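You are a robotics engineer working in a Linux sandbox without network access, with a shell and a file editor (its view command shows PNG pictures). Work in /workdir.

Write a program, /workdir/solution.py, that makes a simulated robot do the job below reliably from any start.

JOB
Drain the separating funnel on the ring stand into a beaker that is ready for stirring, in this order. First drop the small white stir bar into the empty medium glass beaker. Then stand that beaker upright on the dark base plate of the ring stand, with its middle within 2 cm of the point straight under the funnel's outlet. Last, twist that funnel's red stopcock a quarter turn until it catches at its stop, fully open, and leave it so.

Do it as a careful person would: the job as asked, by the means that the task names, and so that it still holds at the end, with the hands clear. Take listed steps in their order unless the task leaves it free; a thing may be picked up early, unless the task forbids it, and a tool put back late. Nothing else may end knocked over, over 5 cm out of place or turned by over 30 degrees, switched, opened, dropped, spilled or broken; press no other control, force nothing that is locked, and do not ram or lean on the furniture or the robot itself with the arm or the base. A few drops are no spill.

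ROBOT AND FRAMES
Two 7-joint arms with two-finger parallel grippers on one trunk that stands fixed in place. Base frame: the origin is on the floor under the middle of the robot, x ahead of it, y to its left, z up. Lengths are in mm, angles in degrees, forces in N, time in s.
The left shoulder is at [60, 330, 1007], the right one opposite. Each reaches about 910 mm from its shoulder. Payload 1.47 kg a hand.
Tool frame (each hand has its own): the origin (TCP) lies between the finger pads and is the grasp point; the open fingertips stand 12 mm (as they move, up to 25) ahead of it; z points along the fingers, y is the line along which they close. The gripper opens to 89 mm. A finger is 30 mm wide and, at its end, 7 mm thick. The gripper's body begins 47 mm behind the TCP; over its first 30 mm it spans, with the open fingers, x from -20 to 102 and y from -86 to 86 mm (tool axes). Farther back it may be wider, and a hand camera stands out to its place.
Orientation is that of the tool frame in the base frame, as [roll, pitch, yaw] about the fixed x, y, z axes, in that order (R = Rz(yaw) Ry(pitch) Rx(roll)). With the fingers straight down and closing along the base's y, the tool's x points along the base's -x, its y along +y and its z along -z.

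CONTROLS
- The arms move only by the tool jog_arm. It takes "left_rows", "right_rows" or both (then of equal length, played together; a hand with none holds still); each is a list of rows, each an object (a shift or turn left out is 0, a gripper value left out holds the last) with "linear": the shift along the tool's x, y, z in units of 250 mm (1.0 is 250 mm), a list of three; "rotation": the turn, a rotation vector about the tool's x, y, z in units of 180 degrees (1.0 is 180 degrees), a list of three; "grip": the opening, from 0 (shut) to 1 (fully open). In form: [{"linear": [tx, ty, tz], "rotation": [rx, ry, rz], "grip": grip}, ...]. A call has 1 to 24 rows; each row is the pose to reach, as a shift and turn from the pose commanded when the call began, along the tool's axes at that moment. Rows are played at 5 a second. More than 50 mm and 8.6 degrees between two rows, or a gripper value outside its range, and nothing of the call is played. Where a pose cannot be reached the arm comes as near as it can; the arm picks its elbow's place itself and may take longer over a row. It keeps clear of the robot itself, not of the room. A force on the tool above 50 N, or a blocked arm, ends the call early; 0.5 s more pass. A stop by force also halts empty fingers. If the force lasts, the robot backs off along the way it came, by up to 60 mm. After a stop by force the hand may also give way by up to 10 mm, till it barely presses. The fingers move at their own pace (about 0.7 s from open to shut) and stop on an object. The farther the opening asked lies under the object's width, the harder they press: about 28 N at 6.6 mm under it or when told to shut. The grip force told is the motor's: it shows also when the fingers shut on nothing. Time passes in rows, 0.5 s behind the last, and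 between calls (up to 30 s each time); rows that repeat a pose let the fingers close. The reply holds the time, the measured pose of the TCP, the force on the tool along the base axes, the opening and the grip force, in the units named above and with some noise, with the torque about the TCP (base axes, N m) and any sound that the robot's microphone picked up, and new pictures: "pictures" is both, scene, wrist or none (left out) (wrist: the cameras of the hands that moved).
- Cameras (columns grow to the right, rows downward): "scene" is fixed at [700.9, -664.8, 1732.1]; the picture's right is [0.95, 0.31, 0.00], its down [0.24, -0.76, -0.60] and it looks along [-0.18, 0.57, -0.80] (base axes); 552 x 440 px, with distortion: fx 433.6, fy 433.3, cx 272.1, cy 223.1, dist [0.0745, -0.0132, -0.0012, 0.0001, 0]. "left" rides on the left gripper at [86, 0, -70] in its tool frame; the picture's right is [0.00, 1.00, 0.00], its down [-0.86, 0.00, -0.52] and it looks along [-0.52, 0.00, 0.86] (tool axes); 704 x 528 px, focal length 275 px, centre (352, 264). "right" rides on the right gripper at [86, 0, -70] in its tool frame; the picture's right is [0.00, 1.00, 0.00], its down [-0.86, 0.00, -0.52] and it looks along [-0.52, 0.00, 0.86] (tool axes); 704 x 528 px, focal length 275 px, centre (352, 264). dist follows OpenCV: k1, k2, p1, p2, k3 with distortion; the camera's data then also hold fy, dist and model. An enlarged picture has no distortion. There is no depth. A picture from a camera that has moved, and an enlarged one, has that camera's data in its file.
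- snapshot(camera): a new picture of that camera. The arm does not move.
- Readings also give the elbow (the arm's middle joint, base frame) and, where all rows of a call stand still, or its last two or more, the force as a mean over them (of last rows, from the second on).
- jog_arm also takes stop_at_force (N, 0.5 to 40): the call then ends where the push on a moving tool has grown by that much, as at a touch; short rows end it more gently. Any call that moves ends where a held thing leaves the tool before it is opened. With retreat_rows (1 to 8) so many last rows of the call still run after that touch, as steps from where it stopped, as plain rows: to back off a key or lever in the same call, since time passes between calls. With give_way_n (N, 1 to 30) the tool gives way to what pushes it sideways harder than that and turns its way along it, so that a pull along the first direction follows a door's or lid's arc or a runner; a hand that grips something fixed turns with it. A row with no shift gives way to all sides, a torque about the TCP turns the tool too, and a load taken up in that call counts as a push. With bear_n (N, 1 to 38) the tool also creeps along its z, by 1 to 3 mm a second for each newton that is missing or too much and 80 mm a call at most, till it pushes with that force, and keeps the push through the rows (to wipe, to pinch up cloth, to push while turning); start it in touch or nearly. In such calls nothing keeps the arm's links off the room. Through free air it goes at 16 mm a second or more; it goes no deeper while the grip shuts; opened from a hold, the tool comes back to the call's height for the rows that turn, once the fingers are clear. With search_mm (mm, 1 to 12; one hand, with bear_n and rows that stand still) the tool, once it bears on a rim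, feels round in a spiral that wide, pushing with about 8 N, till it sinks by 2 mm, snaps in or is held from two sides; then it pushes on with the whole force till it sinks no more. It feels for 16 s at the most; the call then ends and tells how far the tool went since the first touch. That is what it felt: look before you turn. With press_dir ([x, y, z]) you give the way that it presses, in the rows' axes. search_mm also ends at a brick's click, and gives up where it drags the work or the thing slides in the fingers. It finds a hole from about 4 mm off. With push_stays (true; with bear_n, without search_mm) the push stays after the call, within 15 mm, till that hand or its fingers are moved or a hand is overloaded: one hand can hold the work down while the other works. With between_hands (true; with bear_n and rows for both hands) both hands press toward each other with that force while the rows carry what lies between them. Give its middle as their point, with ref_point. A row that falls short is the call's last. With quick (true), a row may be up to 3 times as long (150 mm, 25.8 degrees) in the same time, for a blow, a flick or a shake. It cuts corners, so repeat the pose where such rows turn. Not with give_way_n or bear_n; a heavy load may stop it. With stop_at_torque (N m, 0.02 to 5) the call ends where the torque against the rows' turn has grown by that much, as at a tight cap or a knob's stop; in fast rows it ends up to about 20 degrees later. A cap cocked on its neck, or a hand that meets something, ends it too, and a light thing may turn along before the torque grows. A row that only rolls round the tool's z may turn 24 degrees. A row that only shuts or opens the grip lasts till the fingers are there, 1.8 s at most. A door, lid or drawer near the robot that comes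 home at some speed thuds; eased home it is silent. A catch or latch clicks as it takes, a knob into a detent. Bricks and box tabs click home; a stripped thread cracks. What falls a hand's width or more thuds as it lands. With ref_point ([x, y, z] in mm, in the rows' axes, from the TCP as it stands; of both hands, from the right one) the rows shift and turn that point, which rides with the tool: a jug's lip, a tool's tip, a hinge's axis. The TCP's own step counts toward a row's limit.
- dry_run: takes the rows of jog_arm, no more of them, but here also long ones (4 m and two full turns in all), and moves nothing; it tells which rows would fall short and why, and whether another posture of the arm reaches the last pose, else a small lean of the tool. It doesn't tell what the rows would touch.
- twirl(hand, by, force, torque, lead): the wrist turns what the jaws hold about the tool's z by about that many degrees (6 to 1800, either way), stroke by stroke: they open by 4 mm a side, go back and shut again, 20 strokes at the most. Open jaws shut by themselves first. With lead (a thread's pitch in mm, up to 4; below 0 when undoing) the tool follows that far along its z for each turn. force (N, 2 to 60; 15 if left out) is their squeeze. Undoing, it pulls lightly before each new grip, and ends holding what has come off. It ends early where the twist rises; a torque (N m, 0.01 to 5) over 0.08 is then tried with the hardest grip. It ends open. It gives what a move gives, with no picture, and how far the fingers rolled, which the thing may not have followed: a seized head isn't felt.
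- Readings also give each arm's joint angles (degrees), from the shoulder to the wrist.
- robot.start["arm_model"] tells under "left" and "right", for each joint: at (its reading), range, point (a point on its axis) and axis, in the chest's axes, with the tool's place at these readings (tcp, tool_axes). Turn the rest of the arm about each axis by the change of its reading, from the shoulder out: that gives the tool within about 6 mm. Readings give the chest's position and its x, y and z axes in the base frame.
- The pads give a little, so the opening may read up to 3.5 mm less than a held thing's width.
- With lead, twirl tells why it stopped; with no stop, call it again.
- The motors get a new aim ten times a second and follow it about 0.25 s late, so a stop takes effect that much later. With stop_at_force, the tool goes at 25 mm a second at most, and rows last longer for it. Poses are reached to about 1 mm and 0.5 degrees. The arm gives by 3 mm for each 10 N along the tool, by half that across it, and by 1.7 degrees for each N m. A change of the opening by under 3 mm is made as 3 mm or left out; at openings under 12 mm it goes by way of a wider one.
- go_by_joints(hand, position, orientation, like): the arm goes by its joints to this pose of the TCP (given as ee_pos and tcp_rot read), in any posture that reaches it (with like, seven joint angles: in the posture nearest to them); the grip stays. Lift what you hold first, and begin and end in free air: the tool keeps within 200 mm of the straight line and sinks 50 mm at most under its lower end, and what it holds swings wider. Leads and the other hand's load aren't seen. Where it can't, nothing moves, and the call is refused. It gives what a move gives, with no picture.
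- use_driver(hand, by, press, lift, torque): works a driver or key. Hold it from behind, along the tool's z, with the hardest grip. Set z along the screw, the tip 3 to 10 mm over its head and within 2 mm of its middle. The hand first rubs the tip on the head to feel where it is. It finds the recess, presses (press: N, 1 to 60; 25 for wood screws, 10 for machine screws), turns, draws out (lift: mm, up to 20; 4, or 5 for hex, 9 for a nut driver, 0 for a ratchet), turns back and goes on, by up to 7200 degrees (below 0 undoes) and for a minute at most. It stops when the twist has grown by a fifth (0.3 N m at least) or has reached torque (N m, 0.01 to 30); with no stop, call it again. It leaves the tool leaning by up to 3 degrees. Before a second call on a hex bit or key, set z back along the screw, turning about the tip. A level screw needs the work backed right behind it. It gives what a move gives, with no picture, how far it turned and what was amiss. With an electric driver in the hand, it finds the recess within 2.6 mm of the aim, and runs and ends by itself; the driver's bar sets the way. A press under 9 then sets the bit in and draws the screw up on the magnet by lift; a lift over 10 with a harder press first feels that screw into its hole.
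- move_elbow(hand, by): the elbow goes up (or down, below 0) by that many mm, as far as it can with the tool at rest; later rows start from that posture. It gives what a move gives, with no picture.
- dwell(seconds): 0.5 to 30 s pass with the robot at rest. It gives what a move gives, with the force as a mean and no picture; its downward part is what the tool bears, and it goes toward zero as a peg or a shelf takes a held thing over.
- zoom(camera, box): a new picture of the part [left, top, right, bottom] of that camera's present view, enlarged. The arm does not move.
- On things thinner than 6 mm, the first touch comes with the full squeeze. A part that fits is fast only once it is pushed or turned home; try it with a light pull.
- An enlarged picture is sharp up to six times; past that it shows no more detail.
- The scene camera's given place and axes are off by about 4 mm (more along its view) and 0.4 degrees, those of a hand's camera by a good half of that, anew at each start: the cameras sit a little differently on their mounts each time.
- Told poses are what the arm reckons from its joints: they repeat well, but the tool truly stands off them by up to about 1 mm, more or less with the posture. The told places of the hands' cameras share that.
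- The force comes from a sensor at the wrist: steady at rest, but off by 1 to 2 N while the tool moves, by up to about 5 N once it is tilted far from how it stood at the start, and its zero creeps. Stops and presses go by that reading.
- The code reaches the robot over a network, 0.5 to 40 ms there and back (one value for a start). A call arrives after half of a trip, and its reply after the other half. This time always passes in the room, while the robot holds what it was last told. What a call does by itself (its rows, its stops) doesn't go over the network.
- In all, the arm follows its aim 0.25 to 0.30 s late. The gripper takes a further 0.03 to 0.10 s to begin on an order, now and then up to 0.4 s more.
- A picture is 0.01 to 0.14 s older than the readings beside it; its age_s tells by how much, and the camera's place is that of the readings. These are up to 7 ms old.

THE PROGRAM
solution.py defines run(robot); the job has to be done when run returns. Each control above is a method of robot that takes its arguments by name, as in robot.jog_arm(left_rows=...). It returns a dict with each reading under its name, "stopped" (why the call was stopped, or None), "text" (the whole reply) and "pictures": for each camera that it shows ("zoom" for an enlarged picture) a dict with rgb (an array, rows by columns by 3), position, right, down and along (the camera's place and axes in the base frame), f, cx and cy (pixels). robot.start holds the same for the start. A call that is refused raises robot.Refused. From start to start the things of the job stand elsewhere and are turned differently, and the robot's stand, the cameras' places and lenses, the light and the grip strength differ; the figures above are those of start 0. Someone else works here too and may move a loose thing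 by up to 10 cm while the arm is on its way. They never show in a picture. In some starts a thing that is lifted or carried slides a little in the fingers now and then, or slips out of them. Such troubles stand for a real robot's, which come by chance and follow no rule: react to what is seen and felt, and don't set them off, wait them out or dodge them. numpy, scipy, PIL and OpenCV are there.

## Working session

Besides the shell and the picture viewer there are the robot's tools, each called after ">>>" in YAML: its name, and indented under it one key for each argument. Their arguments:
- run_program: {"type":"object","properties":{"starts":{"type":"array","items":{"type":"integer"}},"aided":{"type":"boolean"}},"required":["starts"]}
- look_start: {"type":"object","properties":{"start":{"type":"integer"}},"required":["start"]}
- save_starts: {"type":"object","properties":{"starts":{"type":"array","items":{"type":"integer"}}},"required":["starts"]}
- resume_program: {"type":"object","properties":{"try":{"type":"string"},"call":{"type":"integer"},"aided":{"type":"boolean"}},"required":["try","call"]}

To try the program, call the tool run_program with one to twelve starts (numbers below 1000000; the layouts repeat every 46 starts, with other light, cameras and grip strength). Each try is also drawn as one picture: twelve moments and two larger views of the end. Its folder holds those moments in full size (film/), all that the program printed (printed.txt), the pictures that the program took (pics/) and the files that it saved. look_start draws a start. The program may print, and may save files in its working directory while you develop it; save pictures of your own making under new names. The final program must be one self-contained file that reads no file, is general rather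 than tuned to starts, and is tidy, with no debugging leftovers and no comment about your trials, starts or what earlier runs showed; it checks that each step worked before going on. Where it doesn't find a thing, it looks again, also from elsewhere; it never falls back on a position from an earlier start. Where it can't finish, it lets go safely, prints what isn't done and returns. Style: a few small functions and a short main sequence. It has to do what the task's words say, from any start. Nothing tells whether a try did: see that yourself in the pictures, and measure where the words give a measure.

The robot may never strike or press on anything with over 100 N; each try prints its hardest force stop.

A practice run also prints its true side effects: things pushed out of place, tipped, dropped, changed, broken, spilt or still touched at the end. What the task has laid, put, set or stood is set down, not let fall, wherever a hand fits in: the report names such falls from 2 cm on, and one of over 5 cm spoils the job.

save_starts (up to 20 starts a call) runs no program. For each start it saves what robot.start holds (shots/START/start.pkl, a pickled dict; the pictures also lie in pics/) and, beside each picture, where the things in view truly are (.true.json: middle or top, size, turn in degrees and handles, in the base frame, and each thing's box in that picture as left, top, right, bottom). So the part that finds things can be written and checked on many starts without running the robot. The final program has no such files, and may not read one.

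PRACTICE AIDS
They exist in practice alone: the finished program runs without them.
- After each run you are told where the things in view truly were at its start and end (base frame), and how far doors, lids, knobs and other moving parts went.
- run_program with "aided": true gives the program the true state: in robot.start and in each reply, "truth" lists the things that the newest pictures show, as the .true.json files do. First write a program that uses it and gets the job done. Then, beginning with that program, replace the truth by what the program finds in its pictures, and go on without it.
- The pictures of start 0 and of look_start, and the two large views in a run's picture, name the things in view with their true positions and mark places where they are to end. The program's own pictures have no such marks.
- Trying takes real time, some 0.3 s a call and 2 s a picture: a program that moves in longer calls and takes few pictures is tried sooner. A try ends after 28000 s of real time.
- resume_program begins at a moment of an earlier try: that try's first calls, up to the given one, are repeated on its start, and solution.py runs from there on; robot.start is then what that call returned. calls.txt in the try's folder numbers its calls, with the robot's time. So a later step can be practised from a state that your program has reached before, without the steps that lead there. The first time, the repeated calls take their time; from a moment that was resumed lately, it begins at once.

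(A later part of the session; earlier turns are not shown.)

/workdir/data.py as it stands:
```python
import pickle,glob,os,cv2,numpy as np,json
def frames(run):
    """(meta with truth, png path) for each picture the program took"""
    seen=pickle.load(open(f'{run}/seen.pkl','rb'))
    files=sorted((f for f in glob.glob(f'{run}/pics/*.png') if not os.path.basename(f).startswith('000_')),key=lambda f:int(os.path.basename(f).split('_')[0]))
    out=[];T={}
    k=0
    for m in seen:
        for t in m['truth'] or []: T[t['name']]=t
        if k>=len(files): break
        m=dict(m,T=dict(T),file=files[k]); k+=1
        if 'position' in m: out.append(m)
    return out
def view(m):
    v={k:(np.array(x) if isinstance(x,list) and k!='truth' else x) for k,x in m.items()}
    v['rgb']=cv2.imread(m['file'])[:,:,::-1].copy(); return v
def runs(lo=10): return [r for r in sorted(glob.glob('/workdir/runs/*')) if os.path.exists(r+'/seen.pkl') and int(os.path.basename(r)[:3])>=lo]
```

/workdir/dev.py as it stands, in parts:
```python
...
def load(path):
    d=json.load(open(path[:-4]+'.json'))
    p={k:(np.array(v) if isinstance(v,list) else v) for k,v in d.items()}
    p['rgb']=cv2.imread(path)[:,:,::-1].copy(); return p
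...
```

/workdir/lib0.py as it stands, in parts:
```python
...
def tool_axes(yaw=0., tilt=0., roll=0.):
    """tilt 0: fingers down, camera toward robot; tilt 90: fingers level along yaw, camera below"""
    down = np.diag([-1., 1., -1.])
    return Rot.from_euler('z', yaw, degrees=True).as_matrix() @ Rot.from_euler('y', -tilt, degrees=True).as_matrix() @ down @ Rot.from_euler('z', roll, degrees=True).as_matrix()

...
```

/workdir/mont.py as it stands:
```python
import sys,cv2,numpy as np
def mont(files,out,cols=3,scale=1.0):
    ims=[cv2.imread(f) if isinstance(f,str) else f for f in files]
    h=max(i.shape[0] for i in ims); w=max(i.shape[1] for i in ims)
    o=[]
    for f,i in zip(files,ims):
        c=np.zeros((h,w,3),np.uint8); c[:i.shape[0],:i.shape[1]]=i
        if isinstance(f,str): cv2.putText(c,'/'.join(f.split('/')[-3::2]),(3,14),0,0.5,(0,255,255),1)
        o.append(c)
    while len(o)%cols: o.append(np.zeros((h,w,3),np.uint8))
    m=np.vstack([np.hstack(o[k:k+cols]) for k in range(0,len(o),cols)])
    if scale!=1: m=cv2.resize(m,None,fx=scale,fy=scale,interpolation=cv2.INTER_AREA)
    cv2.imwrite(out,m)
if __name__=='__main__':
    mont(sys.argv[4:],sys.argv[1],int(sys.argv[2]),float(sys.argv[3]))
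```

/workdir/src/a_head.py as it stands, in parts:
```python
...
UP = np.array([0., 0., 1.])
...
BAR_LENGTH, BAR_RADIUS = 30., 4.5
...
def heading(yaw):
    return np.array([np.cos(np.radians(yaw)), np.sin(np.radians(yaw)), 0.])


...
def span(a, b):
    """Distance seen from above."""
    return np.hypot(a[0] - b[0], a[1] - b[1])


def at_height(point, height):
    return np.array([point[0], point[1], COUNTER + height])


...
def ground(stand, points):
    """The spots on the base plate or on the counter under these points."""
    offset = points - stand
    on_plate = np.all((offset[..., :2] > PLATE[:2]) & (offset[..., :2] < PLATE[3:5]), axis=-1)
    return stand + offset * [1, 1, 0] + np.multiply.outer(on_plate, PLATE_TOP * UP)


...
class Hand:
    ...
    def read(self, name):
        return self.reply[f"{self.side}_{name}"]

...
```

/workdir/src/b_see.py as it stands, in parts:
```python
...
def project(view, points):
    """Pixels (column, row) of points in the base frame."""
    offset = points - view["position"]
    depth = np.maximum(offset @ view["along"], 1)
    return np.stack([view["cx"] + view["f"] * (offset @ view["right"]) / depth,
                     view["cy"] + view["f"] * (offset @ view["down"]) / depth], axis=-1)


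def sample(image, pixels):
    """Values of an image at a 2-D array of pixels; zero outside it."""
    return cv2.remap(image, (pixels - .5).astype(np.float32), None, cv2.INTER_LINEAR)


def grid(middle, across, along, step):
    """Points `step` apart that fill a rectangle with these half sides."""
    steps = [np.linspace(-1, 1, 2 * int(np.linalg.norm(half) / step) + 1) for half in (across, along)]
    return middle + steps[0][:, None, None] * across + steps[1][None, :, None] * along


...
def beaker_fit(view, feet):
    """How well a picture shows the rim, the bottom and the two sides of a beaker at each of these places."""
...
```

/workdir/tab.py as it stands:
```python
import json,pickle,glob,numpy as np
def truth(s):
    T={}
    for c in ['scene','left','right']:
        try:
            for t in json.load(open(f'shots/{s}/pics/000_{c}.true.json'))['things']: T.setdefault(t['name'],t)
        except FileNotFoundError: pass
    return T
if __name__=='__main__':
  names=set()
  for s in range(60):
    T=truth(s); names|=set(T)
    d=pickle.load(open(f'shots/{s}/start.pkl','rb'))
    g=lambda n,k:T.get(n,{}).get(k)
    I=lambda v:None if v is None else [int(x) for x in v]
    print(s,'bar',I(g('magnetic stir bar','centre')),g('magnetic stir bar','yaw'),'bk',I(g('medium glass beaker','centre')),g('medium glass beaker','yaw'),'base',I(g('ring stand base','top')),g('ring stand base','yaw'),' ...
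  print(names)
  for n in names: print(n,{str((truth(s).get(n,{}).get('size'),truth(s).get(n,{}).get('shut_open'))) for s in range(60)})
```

```bash
cd /workdir && cat > /tmp/t_bk2.py <<'E'
import sys,time; sys.path.insert(0,'/workdir')
from data import *
from mont import mont
exec(open('/workdir/src/a_head.py').read()); exec(open('/workdir/src/b_see.py').read())
P=dict(eps=1.5,blur=.6,rim=(35.6,92.6),bottom=(33,1),side=33.3)
I=[]
for r in runs()[::3]:
  print(r)
  for m in frames(r):
    if m['tag'] not in('beaker_spot',) or 'zoom' not in m['file']: continue
    v=view(m); T=v['T']; c=np.array(T['medium glass beaker']['centre'])-47*UP; stand=at_height(T['ring stand stopcock']['pivot'],0)
    feet=ground(stand,grid(c,np.array([25.,0,0]),np.array([0,25.,0]),1).reshape(-1,3))
    s=beaker_fit(v,feet); t=s.mean(0); b=t.argmax(); d=np.linalg.norm((feet-c)[:,:2],axis=1)
    print(m['file'][-12:],(v['position']-c).round(),s[:,b].round(2),t[d>15].max().round(2),(feet[b]-c)[:2])
    im=v['rgb'][:,:,::-1].copy()
    for rad,h in (P['rim'],P['bottom']):
        for p in project(v,feet[b]+rad*np.array([heading(a) for a in range(0,360,10)])+h*UP): cv2.circle(im,tuple(map(int,p)),2,(255,0,255),-1)
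    I.append(im)
mont(I[11:],'/tmp/m.png',4,.5)
E
python3 /tmp/t_bk2.py
```

```text
/workdir/runs/010_start11
044_zoom.png [-207.   17.  142.] [0.68 0.57 0.91] 0.26 [-2.  2.]
049_zoom.png [-122.  102.   81.] [0.28 0.56 0.86] 0.24 [-2.  2.]
053_zoom.png [-159.  104.  142.] [0.68 0.68 0.91] 0.23 [-1.  2.]
058_zoom.png [-205.   40.  142.] [0.66 0.65 0.91] 0.2 [-1.  2.]
062_zoom.png [-168.   31.   81.] [0.26 0.57 0.84] 0.29 [0. 3.]
078_zoom.png [-209.    1.  141.] [0.77 0.51 0.88] 0.29 [-2.  3.]
155_zoom.png [ 36. -26. 234.] [0.62 0.38 0.82] 0.22 [1. 0.]
169_zoom.png [-208.    1.  141.] [0.78 0.51 0.89] 0.29 [-1.  2.]
174_zoom.png [-171.    2.   81.] [0.17 0.43 0.86] 0.25 [-2.  2.]
189_zoom.png [-210.  -20.  147.] [0.72 0.67 0.9 ] 0.28 [-3.  2.]
208_zoom.png [-203.   86.  172.] [0.68 0.72 0.91] 0.34 [2. 2.]
226_zoom.png [-206.    0.  258.] [0.45 0.58 0.4 ] 0.34 [-1.  0.]
/workdir/runs/010_start8
044_zoom.png [-208.   24.  142.] [0.68 0.46 0.81] 0.3 [-5.  1.]
049_zoom.png [-247.   21.   81.] [0.34 0.46 0.65] 0.34 [-5.  2.]
053_zoom.png [-285.   25.  141.] [0.52 0.53 0.8 ] 0.34 [-6.  2.]
058_zoom.png [-207.   30.  141.] [0.41 0.41 0.83] 0.32 [-5.  2.]
062_zoom.png [-170.   24.   81.] [0.52 0.45 0.66] 0.41 [-4.  1.]
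078_zoom.png [-210.    2.  142.] [0.69 0.43 0.81] 0.33 [-5.  1.]
154_zoom.png [ 33. -22. 235.] [0.68 0.46 0.92] 0.22 [3. 1.]
169_zoom.png [-209.    2.  142.] [0.68 0.44 0.84] 0.32 [-5.  1.]
173_zoom.png [-172.    0.   82.] [0.23 0.43 0.75] 0.37 [-4.  1.]
188_zoom.png [-206.  -23.  144.] [0.48 0.58 0.92] 0.45 [-7.  0.]
207_zoom.png [-199.   84.  171.] [0.67 0.6  0.89] 0.37 [ 2. -2.]
225_zoom.png [-203.   -1.  258.] [0.44 0.51 0.49] 0.4 [ 1. -3.]
```

View /tmp/m.png

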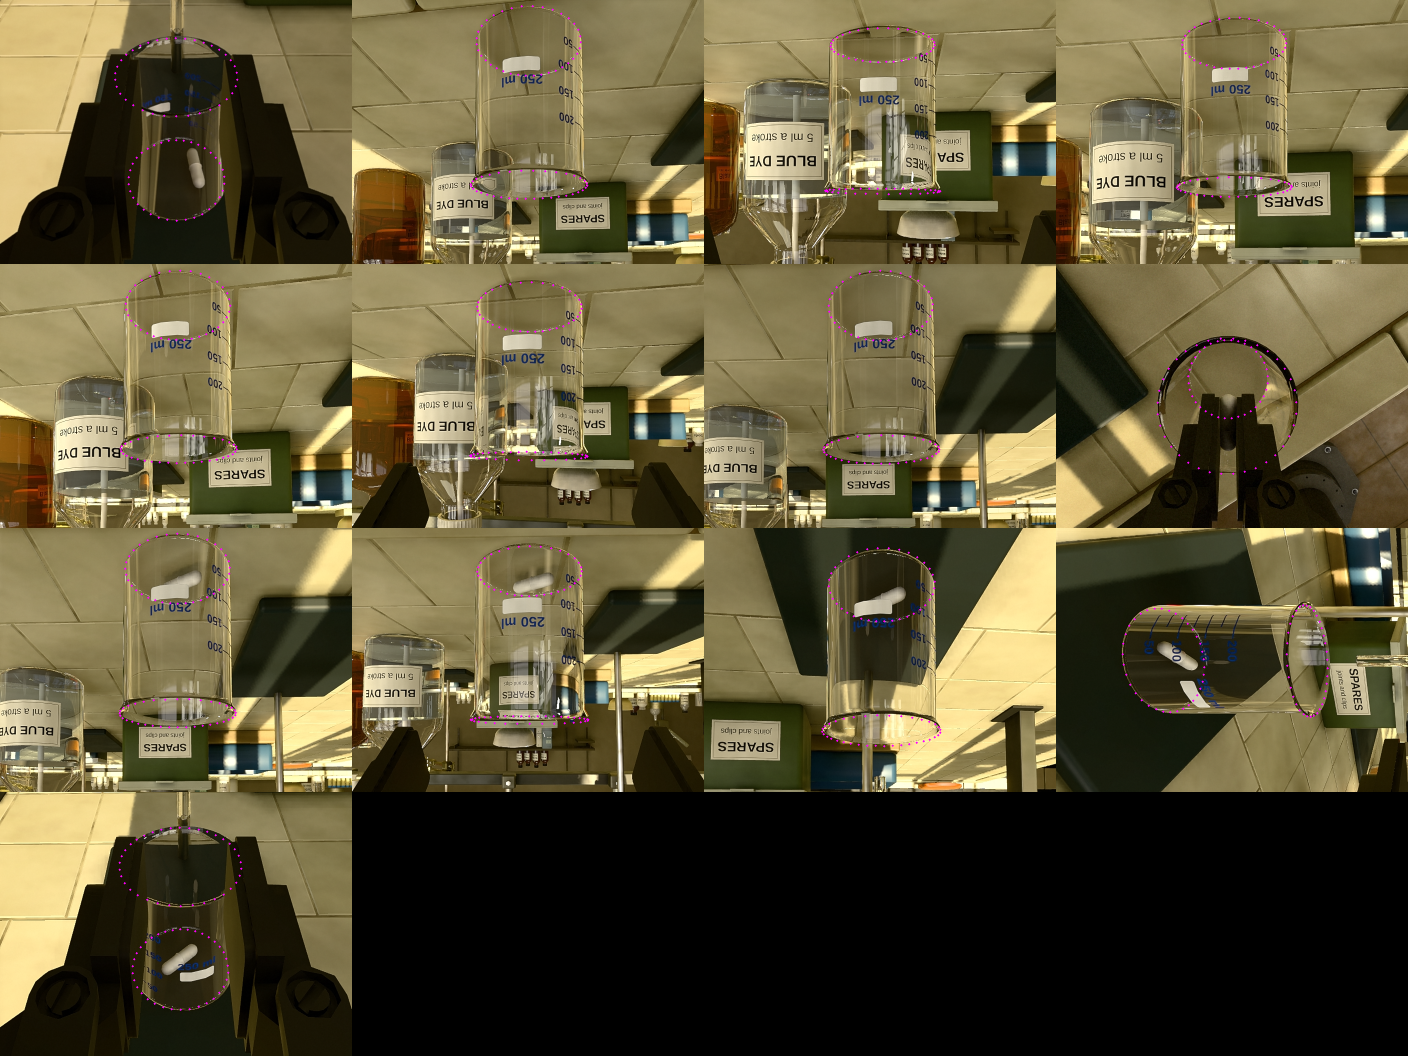

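```bash
cd /workdir && python3 - <<'E'
from data import *
from mont import mont
F=[];G=[]
for r in runs():
    fs=frames(r)
    F+=[m['file'] for m in fs if m['tag']=='bar_survey'][:2]
    F+=[m['file'] for m in fs if m['tag']=='bar_spot' and 'zoom' in m['file']][:1]
    F+=[m['file'] for m in fs if m['tag']=='bar_in' and 'zoom' in m['file']][:1]
mont(F,'/tmp/m.png',4,.55)
E
```

```text
(no output)
```

View /tmp/m.png

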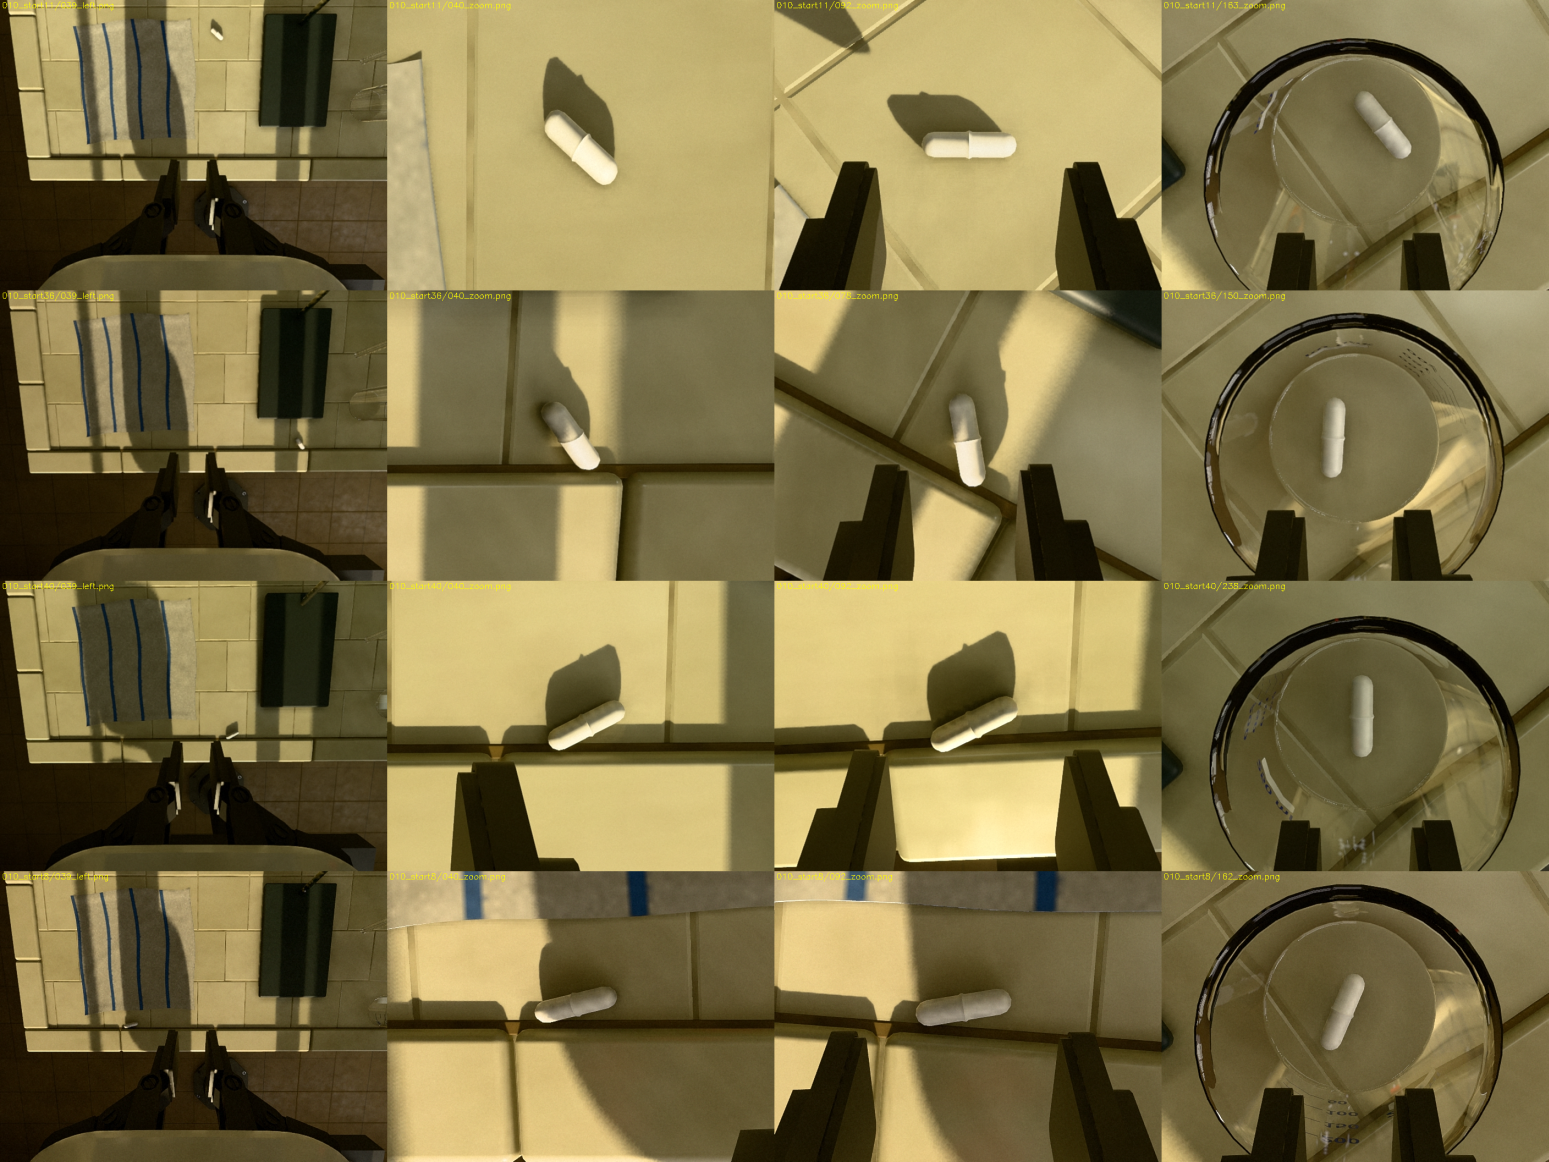

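```bash
cd /workdir && cat >> src/b_see.py <<'E'


def bar_fit(view, feet):
    """How well a picture shows a pale capsule lying at each point of a grid, and its best yaw there."""
    step = span(feet[0, 0], feet[1, 0])
    pixels = project(view, feet + BAR_RADIUS * UP)
    red, green, blue = np.log(sample(view["rgb"], pixels).astype(np.float32) + 15).transpose(2, 0, 1)
    inward = 0
    for feature, noise in ((blue, P['nb']), (blue - (red + green) / 2, P['nc'])):
        slope = np.array(np.gradient(cv2.GaussianBlur(feature, None, P['bb'] / step), step))
        inward = inward + slope / np.hypot(np.hypot(*slope), noise) / 2
    offsets = grid(np.zeros(3), *np.eye(3)[:2] * round(20 / step) * step, step * .999)
    yaws = np.arange(0, 180, 10 * step)
    scores = []
    for yaw in yaws:
        limit = BAR_LENGTH / 2 - BAR_RADIUS
        outward = offsets - np.clip(offsets @ heading(yaw), -limit, limit)[..., None] * heading(yaw)
        radius = np.linalg.norm(outward, axis=2) + 1e-6
        weight = np.exp(-((radius - P['br']) / .8) ** 2) * (1 + P['be'] * (abs(offsets @ heading(yaw)) > limit))
        scores.append(sum(cv2.filter2D(inward[k], -1, -outward[..., k] / radius * weight / weight.sum()) for k in (0, 1)))
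    return np.max(scores, axis=0), yaws[np.argmax(scores, axis=0)]
E
cat > /tmp/t_bar.py <<'E'
import sys,time; sys.path.insert(0,'/workdir')
from data import *
from tab import truth
exec(open('/workdir/src/a_head.py').read()); exec(open('/workdir/src/b_see.py').read())
P=dict(nb=.03,nc=.015,bb=.7,br=4.5,be=1)
for a in sys.argv[1:]: exec(a)
rows=[]
def test(v,T,kind,name):
    b=T['magnetic stir bar']; stand=at_height(T['ring stand stopcock']['pivot'],0); c=ground(stand,np.array(b['centre'])); z=kind[-1]=='Z'
    if kind in('surveyW','startW'): feet=grid(stand+[30,150,0],np.array([200.,0,0]),np.array([0,350.,0]),1)
    else: feet=grid(c,np.array([36 if z else 130.,0,0]),np.array([0,36 if z else 130.,0]),.4 if z else 1)
    feet=ground(stand,feet)+(3.5*UP if kind[:2]=='in' else 0); t0=time.time()
    t,y=bar_fit(v,feet)
    if not z: t[project(v,feet)[...,1]>340]=0
    d=np.linalg.norm((feet-c)[...,:2],axis=2); i=np.unravel_index(np.where(d<12,t,-1).argmax(),t.shape); j=np.unravel_index(np.where(d>25,t,-1).argmax(),t.shape)
    rows.append((kind,t[i],t[j],*(feet[i]-c)[:2],(y[i]-b['yaw']+90)%180-90,time.time()-t0,name,(feet[j]-stand).round()))
for r in runs():
  for m in frames(r):
    if m['tag'] in('bar_spot','bar_survey','bar_in'): test(view(m),m['T'],m['tag'][4:]+('Z' if 'zoom' in m['file'] else 'W'),m['file'][14:])
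for s in range(60):
    v=pickle.load(open(f'/workdir/shots/{s}/start.pkl','rb'))['pictures']['left']; v={k:np.array(x) for k,x in v.items()}; T=truth(s)
    u=project(v,np.array(T['magnetic stir bar']['centre']))
    if 20<u[0]<684 and 20<u[1]<290: test(v,T,'startW',s)
for k in sorted({r[0] for r in rows}):
    R=[r for r in rows if r[0]==k]; A=np.array([r[1:7] for r in R])
    print(k,len(R),'true min/med',A[:,0].min().round(2),np.median(A[:,0]).round(2),'false med/max',np.median(A[:,1]).round(2),A[:,1].max().round(2),'margin min',(A[:,0]-A[:,1]).min().round(2),'err max',abs(A[:,2:5]).max(0).round(1),'t',A[:,5].mean().round(2), *R[int((A[:,0]-A[:,1]).argmin())][-2:])
E
time python3 /tmp/t_bar.py; python3 /tmp/t_bar.py "P['be']=3";python3 /tmp/t_bar.py "P['br']=4.2"
```

```text
inW 8 true min/med 0.65 0.92 false med/max 0.69 0.86 margin min -0.16 err max [ 8.  6. 30.] t 0.2 010_start8/pics/190_right.png [69. 41. 16.]
inZ 8 true min/med 0.67 0.87 false med/max 0.5 0.66 margin min 0.13 err max [ 8.   5.6 26. ] t 0.25 010_start8/pics/191_zoom.png [ 31. -30.  16.]
spotW 10 true min/med 0.65 0.82 false med/max 0.67 0.78 margin min -0.03 err max [3. 3. 4.] t 0.2 010_start36/pics/122_left.png [-165.  165.    0.]
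spotZ 10 true min/med 0.59 0.75 false med/max 0.5 0.66 margin min 0.08 err max [2.4 2.4 2. ] t 0.26 010_start36/pics/078_zoom.png [-158.  -34.    0.]
startW 3 true min/med 0.88 0.96 false med/max 0.72 0.81 margin min 0.16 err max [3. 5. 3.] t 0.47 15 [-18. 380.   0.]
surveyW 10 true min/med 0.74 0.85 false med/max 0.74 0.83 margin min 0.03 err max [4. 3. 6.] t 0.52 010_start40/pics/107_left.png [-124.  406.    0.]
surveyZ 10 true min/med 0.69 0.78 false med/max 0.47 0.52 margin min 0.24 err max [4.4 3.2 2. ] t 0.26 010_start40/pics/108_zoom.png [-133.   80.    0.]
inW 8 true min/med 0.67 0.91 false med/max 0.71 0.87 margin min -0.13 err max [ 9.  6. 40.] t 0.19 010_start8/pics/190_right.png [69. 41. 16.]
inZ 8 true min/med 0.7 0.87 false med/max 0.52 0.64 margin min 0.19 err max [ 8.   5.6 26. ] t 0.23 010_start8/pics/191_zoom.png [ 23. -19.  16.]
spotW 10 true min/med 0.66 0.8 false med/max 0.68 0.79 margin min -0.01 err max [3. 3. 4.] t 0.19 010_start36/pics/122_left.png [-165.  165.    0.]
spotZ 10 true min/med 0.61 0.72 false med/max 0.52 0.66 margin min 0.02 err max [2.4 2.4 3. ] t 0.23 010_start36/pics/078_zoom.png [-158.  -34.    0.]
startW 3 true min/med 0.87 0.96 false med/max 0.68 0.77 margin min 0.18 err max [3. 5. 3.] t 0.47 15 [-152.  398.    0.]
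surveyW 10 true min/med 0.72 0.84 false med/max 0.73 0.82 margin min -0.0 err max [3. 3. 6.] t 0.48 010_start8/pics/113_left.png [-119.  409.    0.]
surveyZ 10 true min/med 0.68 0.76 false med/max 0.48 0.54 margin min 0.19 err max [4.4 3.2 2. ] t 0.23 010_start40/pics/108_zoom.png [-133.   80.    0.]
inW 8 true min/med 0.67 0.92 false med/max 0.71 0.88 margin min -0.16 err max [ 9.  6. 40.] t 0.19 010_start8/pics/190_right.png [69. 41. 16.]
inZ 8 true min/med 0.67 0.92 false med/max 0.51 0.7 margin min 0.15 err max [ 8.4  5.6 30. ] t 0.23 010_start8/pics/191_zoom.png [ 28. -19.  16.]
spotW 10 true min/med 0.74 0.86 false med/max 0.67 0.79 margin min 0.04 err max [3. 3. 4.] t 0.19 010_start11/pics/135_left.png [-166.  166.    0.]
spotZ 10 true min/med 0.71 0.84 false med/max 0.5 0.65 margin min 0.23 err max [2.4 2.8 4. ] t 0.23 010_start36/pics/123_zoom.png [-136.  150.    0.]
startW 3 true min/med 0.9 0.96 false med/max 0.73 0.82 margin min 0.16 err max [3. 5. 3.] t 0.46 0 [-15. 314.   0.]
surveyW 10 true min/med 0.79 0.89 false med/max 0.75 0.83 margin min 0.06 err max [4. 3. 6.] t 0.48 010_start8/pics/113_left.png [-119.  409.    0.]
surveyZ 10 true min/med 0.81 0.86 false med/max 0.48 0.53 margin min 0.33 err max [4.4 3.2 2. ] t 0.23 010_start40/pics/108_zoom.png [-133.   80.    0.]
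real	0m19.736s
user	0m19.017s
sys	0m0.583s
```

```bash
cd /workdir && python3 - <<'E'
s=open('src/b_see.py').read()
a=s.index('    offsets = grid(np.zeros(3)')
s=s[:a]+'''    offsets = grid(np.zeros(3), *np.eye(3)[:2] * round(20 / step) * step, step * .999)
    yaws, scores = np.arange(0, 180, 10 * step), []
    for yaw in yaws:
        along, across = offsets @ heading(yaw), offsets @ heading(yaw + 90)
        outward = offsets - np.clip(along, -P['bl'], P['bl'])[..., None] * heading(yaw)
        radius = np.linalg.norm(outward, axis=2) + 1e-6
        outline = np.exp(-((radius - P['br']) / .8) ** 2)
        ends = abs(along) > P['bl'] + P['be']
        parts = [outline * part for part in (ends & (along > 0), ends & (along < 0), ~ends & (across > 0), ~ends & (across < 0))]
        fits = [-sum(cv2.filter2D(inward[k], -1, outward[..., k] / radius * part / part.sum()) for k in (0, 1)) for part in parts]
        scores.append(P['w'] * np.min(fits, axis=0) + (1 - P['w']) * np.mean(fits, axis=0))
    return np.max(scores, axis=0), yaws[np.argmax(scores, axis=0)]
'''
open('src/b_see.py','w').write(s)
E
sed -i 's/^P=dict.*/P=dict(nb=.03,nc=.015,bb=.7,br=4.1,be=2,bl=10.8,w=.5)/' /tmp/t_bar.py
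(python3 /tmp/t_bar.py > /tmp/o1 & python3 /tmp/t_bar.py "P['nb']=.07;P['nc']=.03" > /tmp/o2; wait); cat /tmp/o1 /tmp/o2 | cut -c1-170
```

```text
inW 8 true min/med 0.53 0.89 false med/max 0.62 0.86 margin min -0.25 err max [ 9.  6. 40.] t 0.81 010_start8/pics/190_right.png [69. 41. 16.]
inZ 8 true min/med 0.56 0.89 false med/max 0.42 0.53 margin min 0.18 err max [ 8.8  5.6 26. ] t 1.01 010_start8/pics/191_zoom.png [ 26. -15.  16.]
spotW 10 true min/med 0.69 0.8 false med/max 0.52 0.69 margin min 0.01 err max [3. 3. 4.] t 0.81 010_start40/pics/091_left.png [-161.   79.    0.]
spotZ 10 true min/med 0.7 0.76 false med/max 0.35 0.45 margin min 0.33 err max [2.4 2.8 4. ] t 1.02 010_start40/pics/092_zoom.png [-133.  102.    0.]
startW 3 true min/med 0.86 0.95 false med/max 0.56 0.62 margin min 0.34 err max [3. 6. 3.] t 2.23 0 [-16. 314.   0.]
surveyW 10 true min/med 0.7 0.85 false med/max 0.63 0.81 margin min 0.1 err max [4. 3. 7.] t 2.04 010_start40/pics/107_left.png [-124.  405.    0.]
surveyZ 10 true min/med 0.69 0.8 false med/max 0.3 0.38 margin min 0.43 err max [4.4 3.2 5. ] t 0.99 010_start11/pics/114_zoom.png [-150.  178.    0.]
inW 8 true min/med 0.48 0.83 false med/max 0.53 0.76 margin min -0.22 err max [ 9.  6. 30.] t 0.82 010_start8/pics/190_right.png [69. 41. 16.]
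inZ 8 true min/med 0.51 0.82 false med/max 0.36 0.43 margin min 0.15 err max [ 8.8  6.  22. ] t 1.03 010_start8/pics/191_zoom.png [ 23. -18.  16.]
spotW 10 true min/med 0.63 0.75 false med/max 0.45 0.6 margin min 0.07 err max [3. 3. 4.] t 0.84 010_start40/pics/091_left.png [-161.   79.    0.]
spotZ 10 true min/med 0.64 0.72 false med/max 0.29 0.41 margin min 0.35 err max [2.4 2.8 4. ] t 1.05 010_start11/pics/136_zoom.png [-146.  166.    0.]
startW 3 true min/med 0.81 0.89 false med/max 0.51 0.51 margin min 0.38 err max [3. 5. 7.] t 2.18 34 [-46. -77.   0.]
surveyW 10 true min/med 0.6 0.77 false med/max 0.54 0.7 margin min 0.13 err max [4. 3. 7.] t 2.06 010_start8/pics/113_left.png [-119.  409.    0.]
surveyZ 10 true min/med 0.65 0.76 false med/max 0.24 0.3 margin min 0.38 err max [4.4 3.2 2. ] t 1.01 010_start11/pics/114_zoom.png [-150.  178.    0.]
```

```bash
cd /workdir && cat > /tmp/cov.py <<'E'
import numpy as np, sys
sys.path.insert(0,'/workdir')
from lib0 import tool_axes
CAM=np.array([[0,1,0],[-.857,0,-.515],[-.515,0,.857]]).T
def eqs(p,A,target):
    c=p+A@[86,0,-70]; C=A@CAM; d=target-c; u=d/np.linalg.norm(d); n1=np.cross(u,C[:,1]); n1/=np.linalg.norm(n1); n2=np.cross(u,n1)
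    return [np.r_[n,-n@C,-np.cross(d,n)@C] for n in (n1,n2)], (round(352+275*(d@C[:,0])/(d@C[:,2])),round(264+275*(d@C[:,1])/(d@C[:,2])))
def cov(poses,zs=1.):
    rows=[];px=[]
    for (ang,p) in poses:
        e,u=eqs(np.array(p,float),tool_axes(*ang),np.zeros(3)); rows+=[r/.6 for r in e]; px.append(u)
    P=np.diag([1e-3,1e-3,1/zs,1/1.5,1/1.5,1/2.5,*[1/np.radians(.17)]*3])
    J=np.vstack(rows+[P]); S=np.linalg.inv(J.T@J)
    E=np.array(sum((eqs(np.array([-102.,0,171]),tool_axes(0,55),np.array([0,0,h]))[0] for h in (0,93.)),[]))
    G=np.linalg.pinv(E[:,:2])@E[:,3:]; B=G@S[3:,3:]@G.T
    return np.sqrt(np.diag(S))[:3].round(2),'beaker',np.sqrt(np.diag(B)).round(2),px
A=((0,90,0),(-110,0,0)); B=((0,90,90),(-110,0,0))
print(cov([]))
print(cov([((0,20,0),(-130,0,50)),A,B]))
print(cov([((0,55,0),(-102,0,124)),A,B]))
print(cov([((0,30,0),(-100,0,120)),A,B]))
print(cov([((0,30,0),(-100,0,160)),A,B]))
print(cov([((0,20,0),(-130,0,50)),((0,55,0),(-102,0,124)),A,B]))
print(cov([((0,20,0),(-130,0,50)),((0,55,0),(-102,0,160)),A,B]))
print(cov([((0,20,0),(-130,0,50)),((0,55,0),(-102,0,160)),((0,90,0),(-80,0,0)),((0,90,90),(-80,0,0))]))
print(cov([((0,25,0),(-110,0,110)),((0,90,0),(-90,0,110)),((0,90,0),(-80,0,0)),((0,90,90),(-80,0,0))]))
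E
python3 /tmp/cov.py
```

```text
(array([1000., 1000.,    1.]), 'beaker', array([3.95, 1.65]), [])
(array([1.68, 0.58, 0.5 ]), 'beaker', array([2.94, 0.59]), [(352, 358), (352, 238), (352, 238)])
(array([1.2 , 0.58, 0.5 ]), 'beaker', array([1.48, 0.57]), [(352, 163), (352, 238), (352, 238)])
(array([0.84, 0.58, 0.5 ]), 'beaker', array([2.  , 0.58]), [(352, 243), (352, 238), (352, 238)])
(array([0.8 , 0.58, 0.5 ]), 'beaker', array([1.76, 0.57]), [(352, 209), (352, 238), (352, 238)])
(array([0.9 , 0.56, 0.49]), 'beaker', array([1.27, 0.57]), [(352, 358), (352, 163), (352, 238), (352, 238)])
(array([0.83, 0.56, 0.49]), 'beaker', array([1.13, 0.56]), [(352, 358), (352, 119), (352, 238), (352, 238)])
(array([0.82, 0.57, 0.5 ]), 'beaker', array([1.2 , 0.59]), [(352, 358), (352, 119), (352, 258), (352, 258)])
(array([0.81, 0.57, 0.5 ]), 'beaker', array([1.25, 0.59]), [(352, 273), (352, 37), (352, 258), (352, 258)])
```

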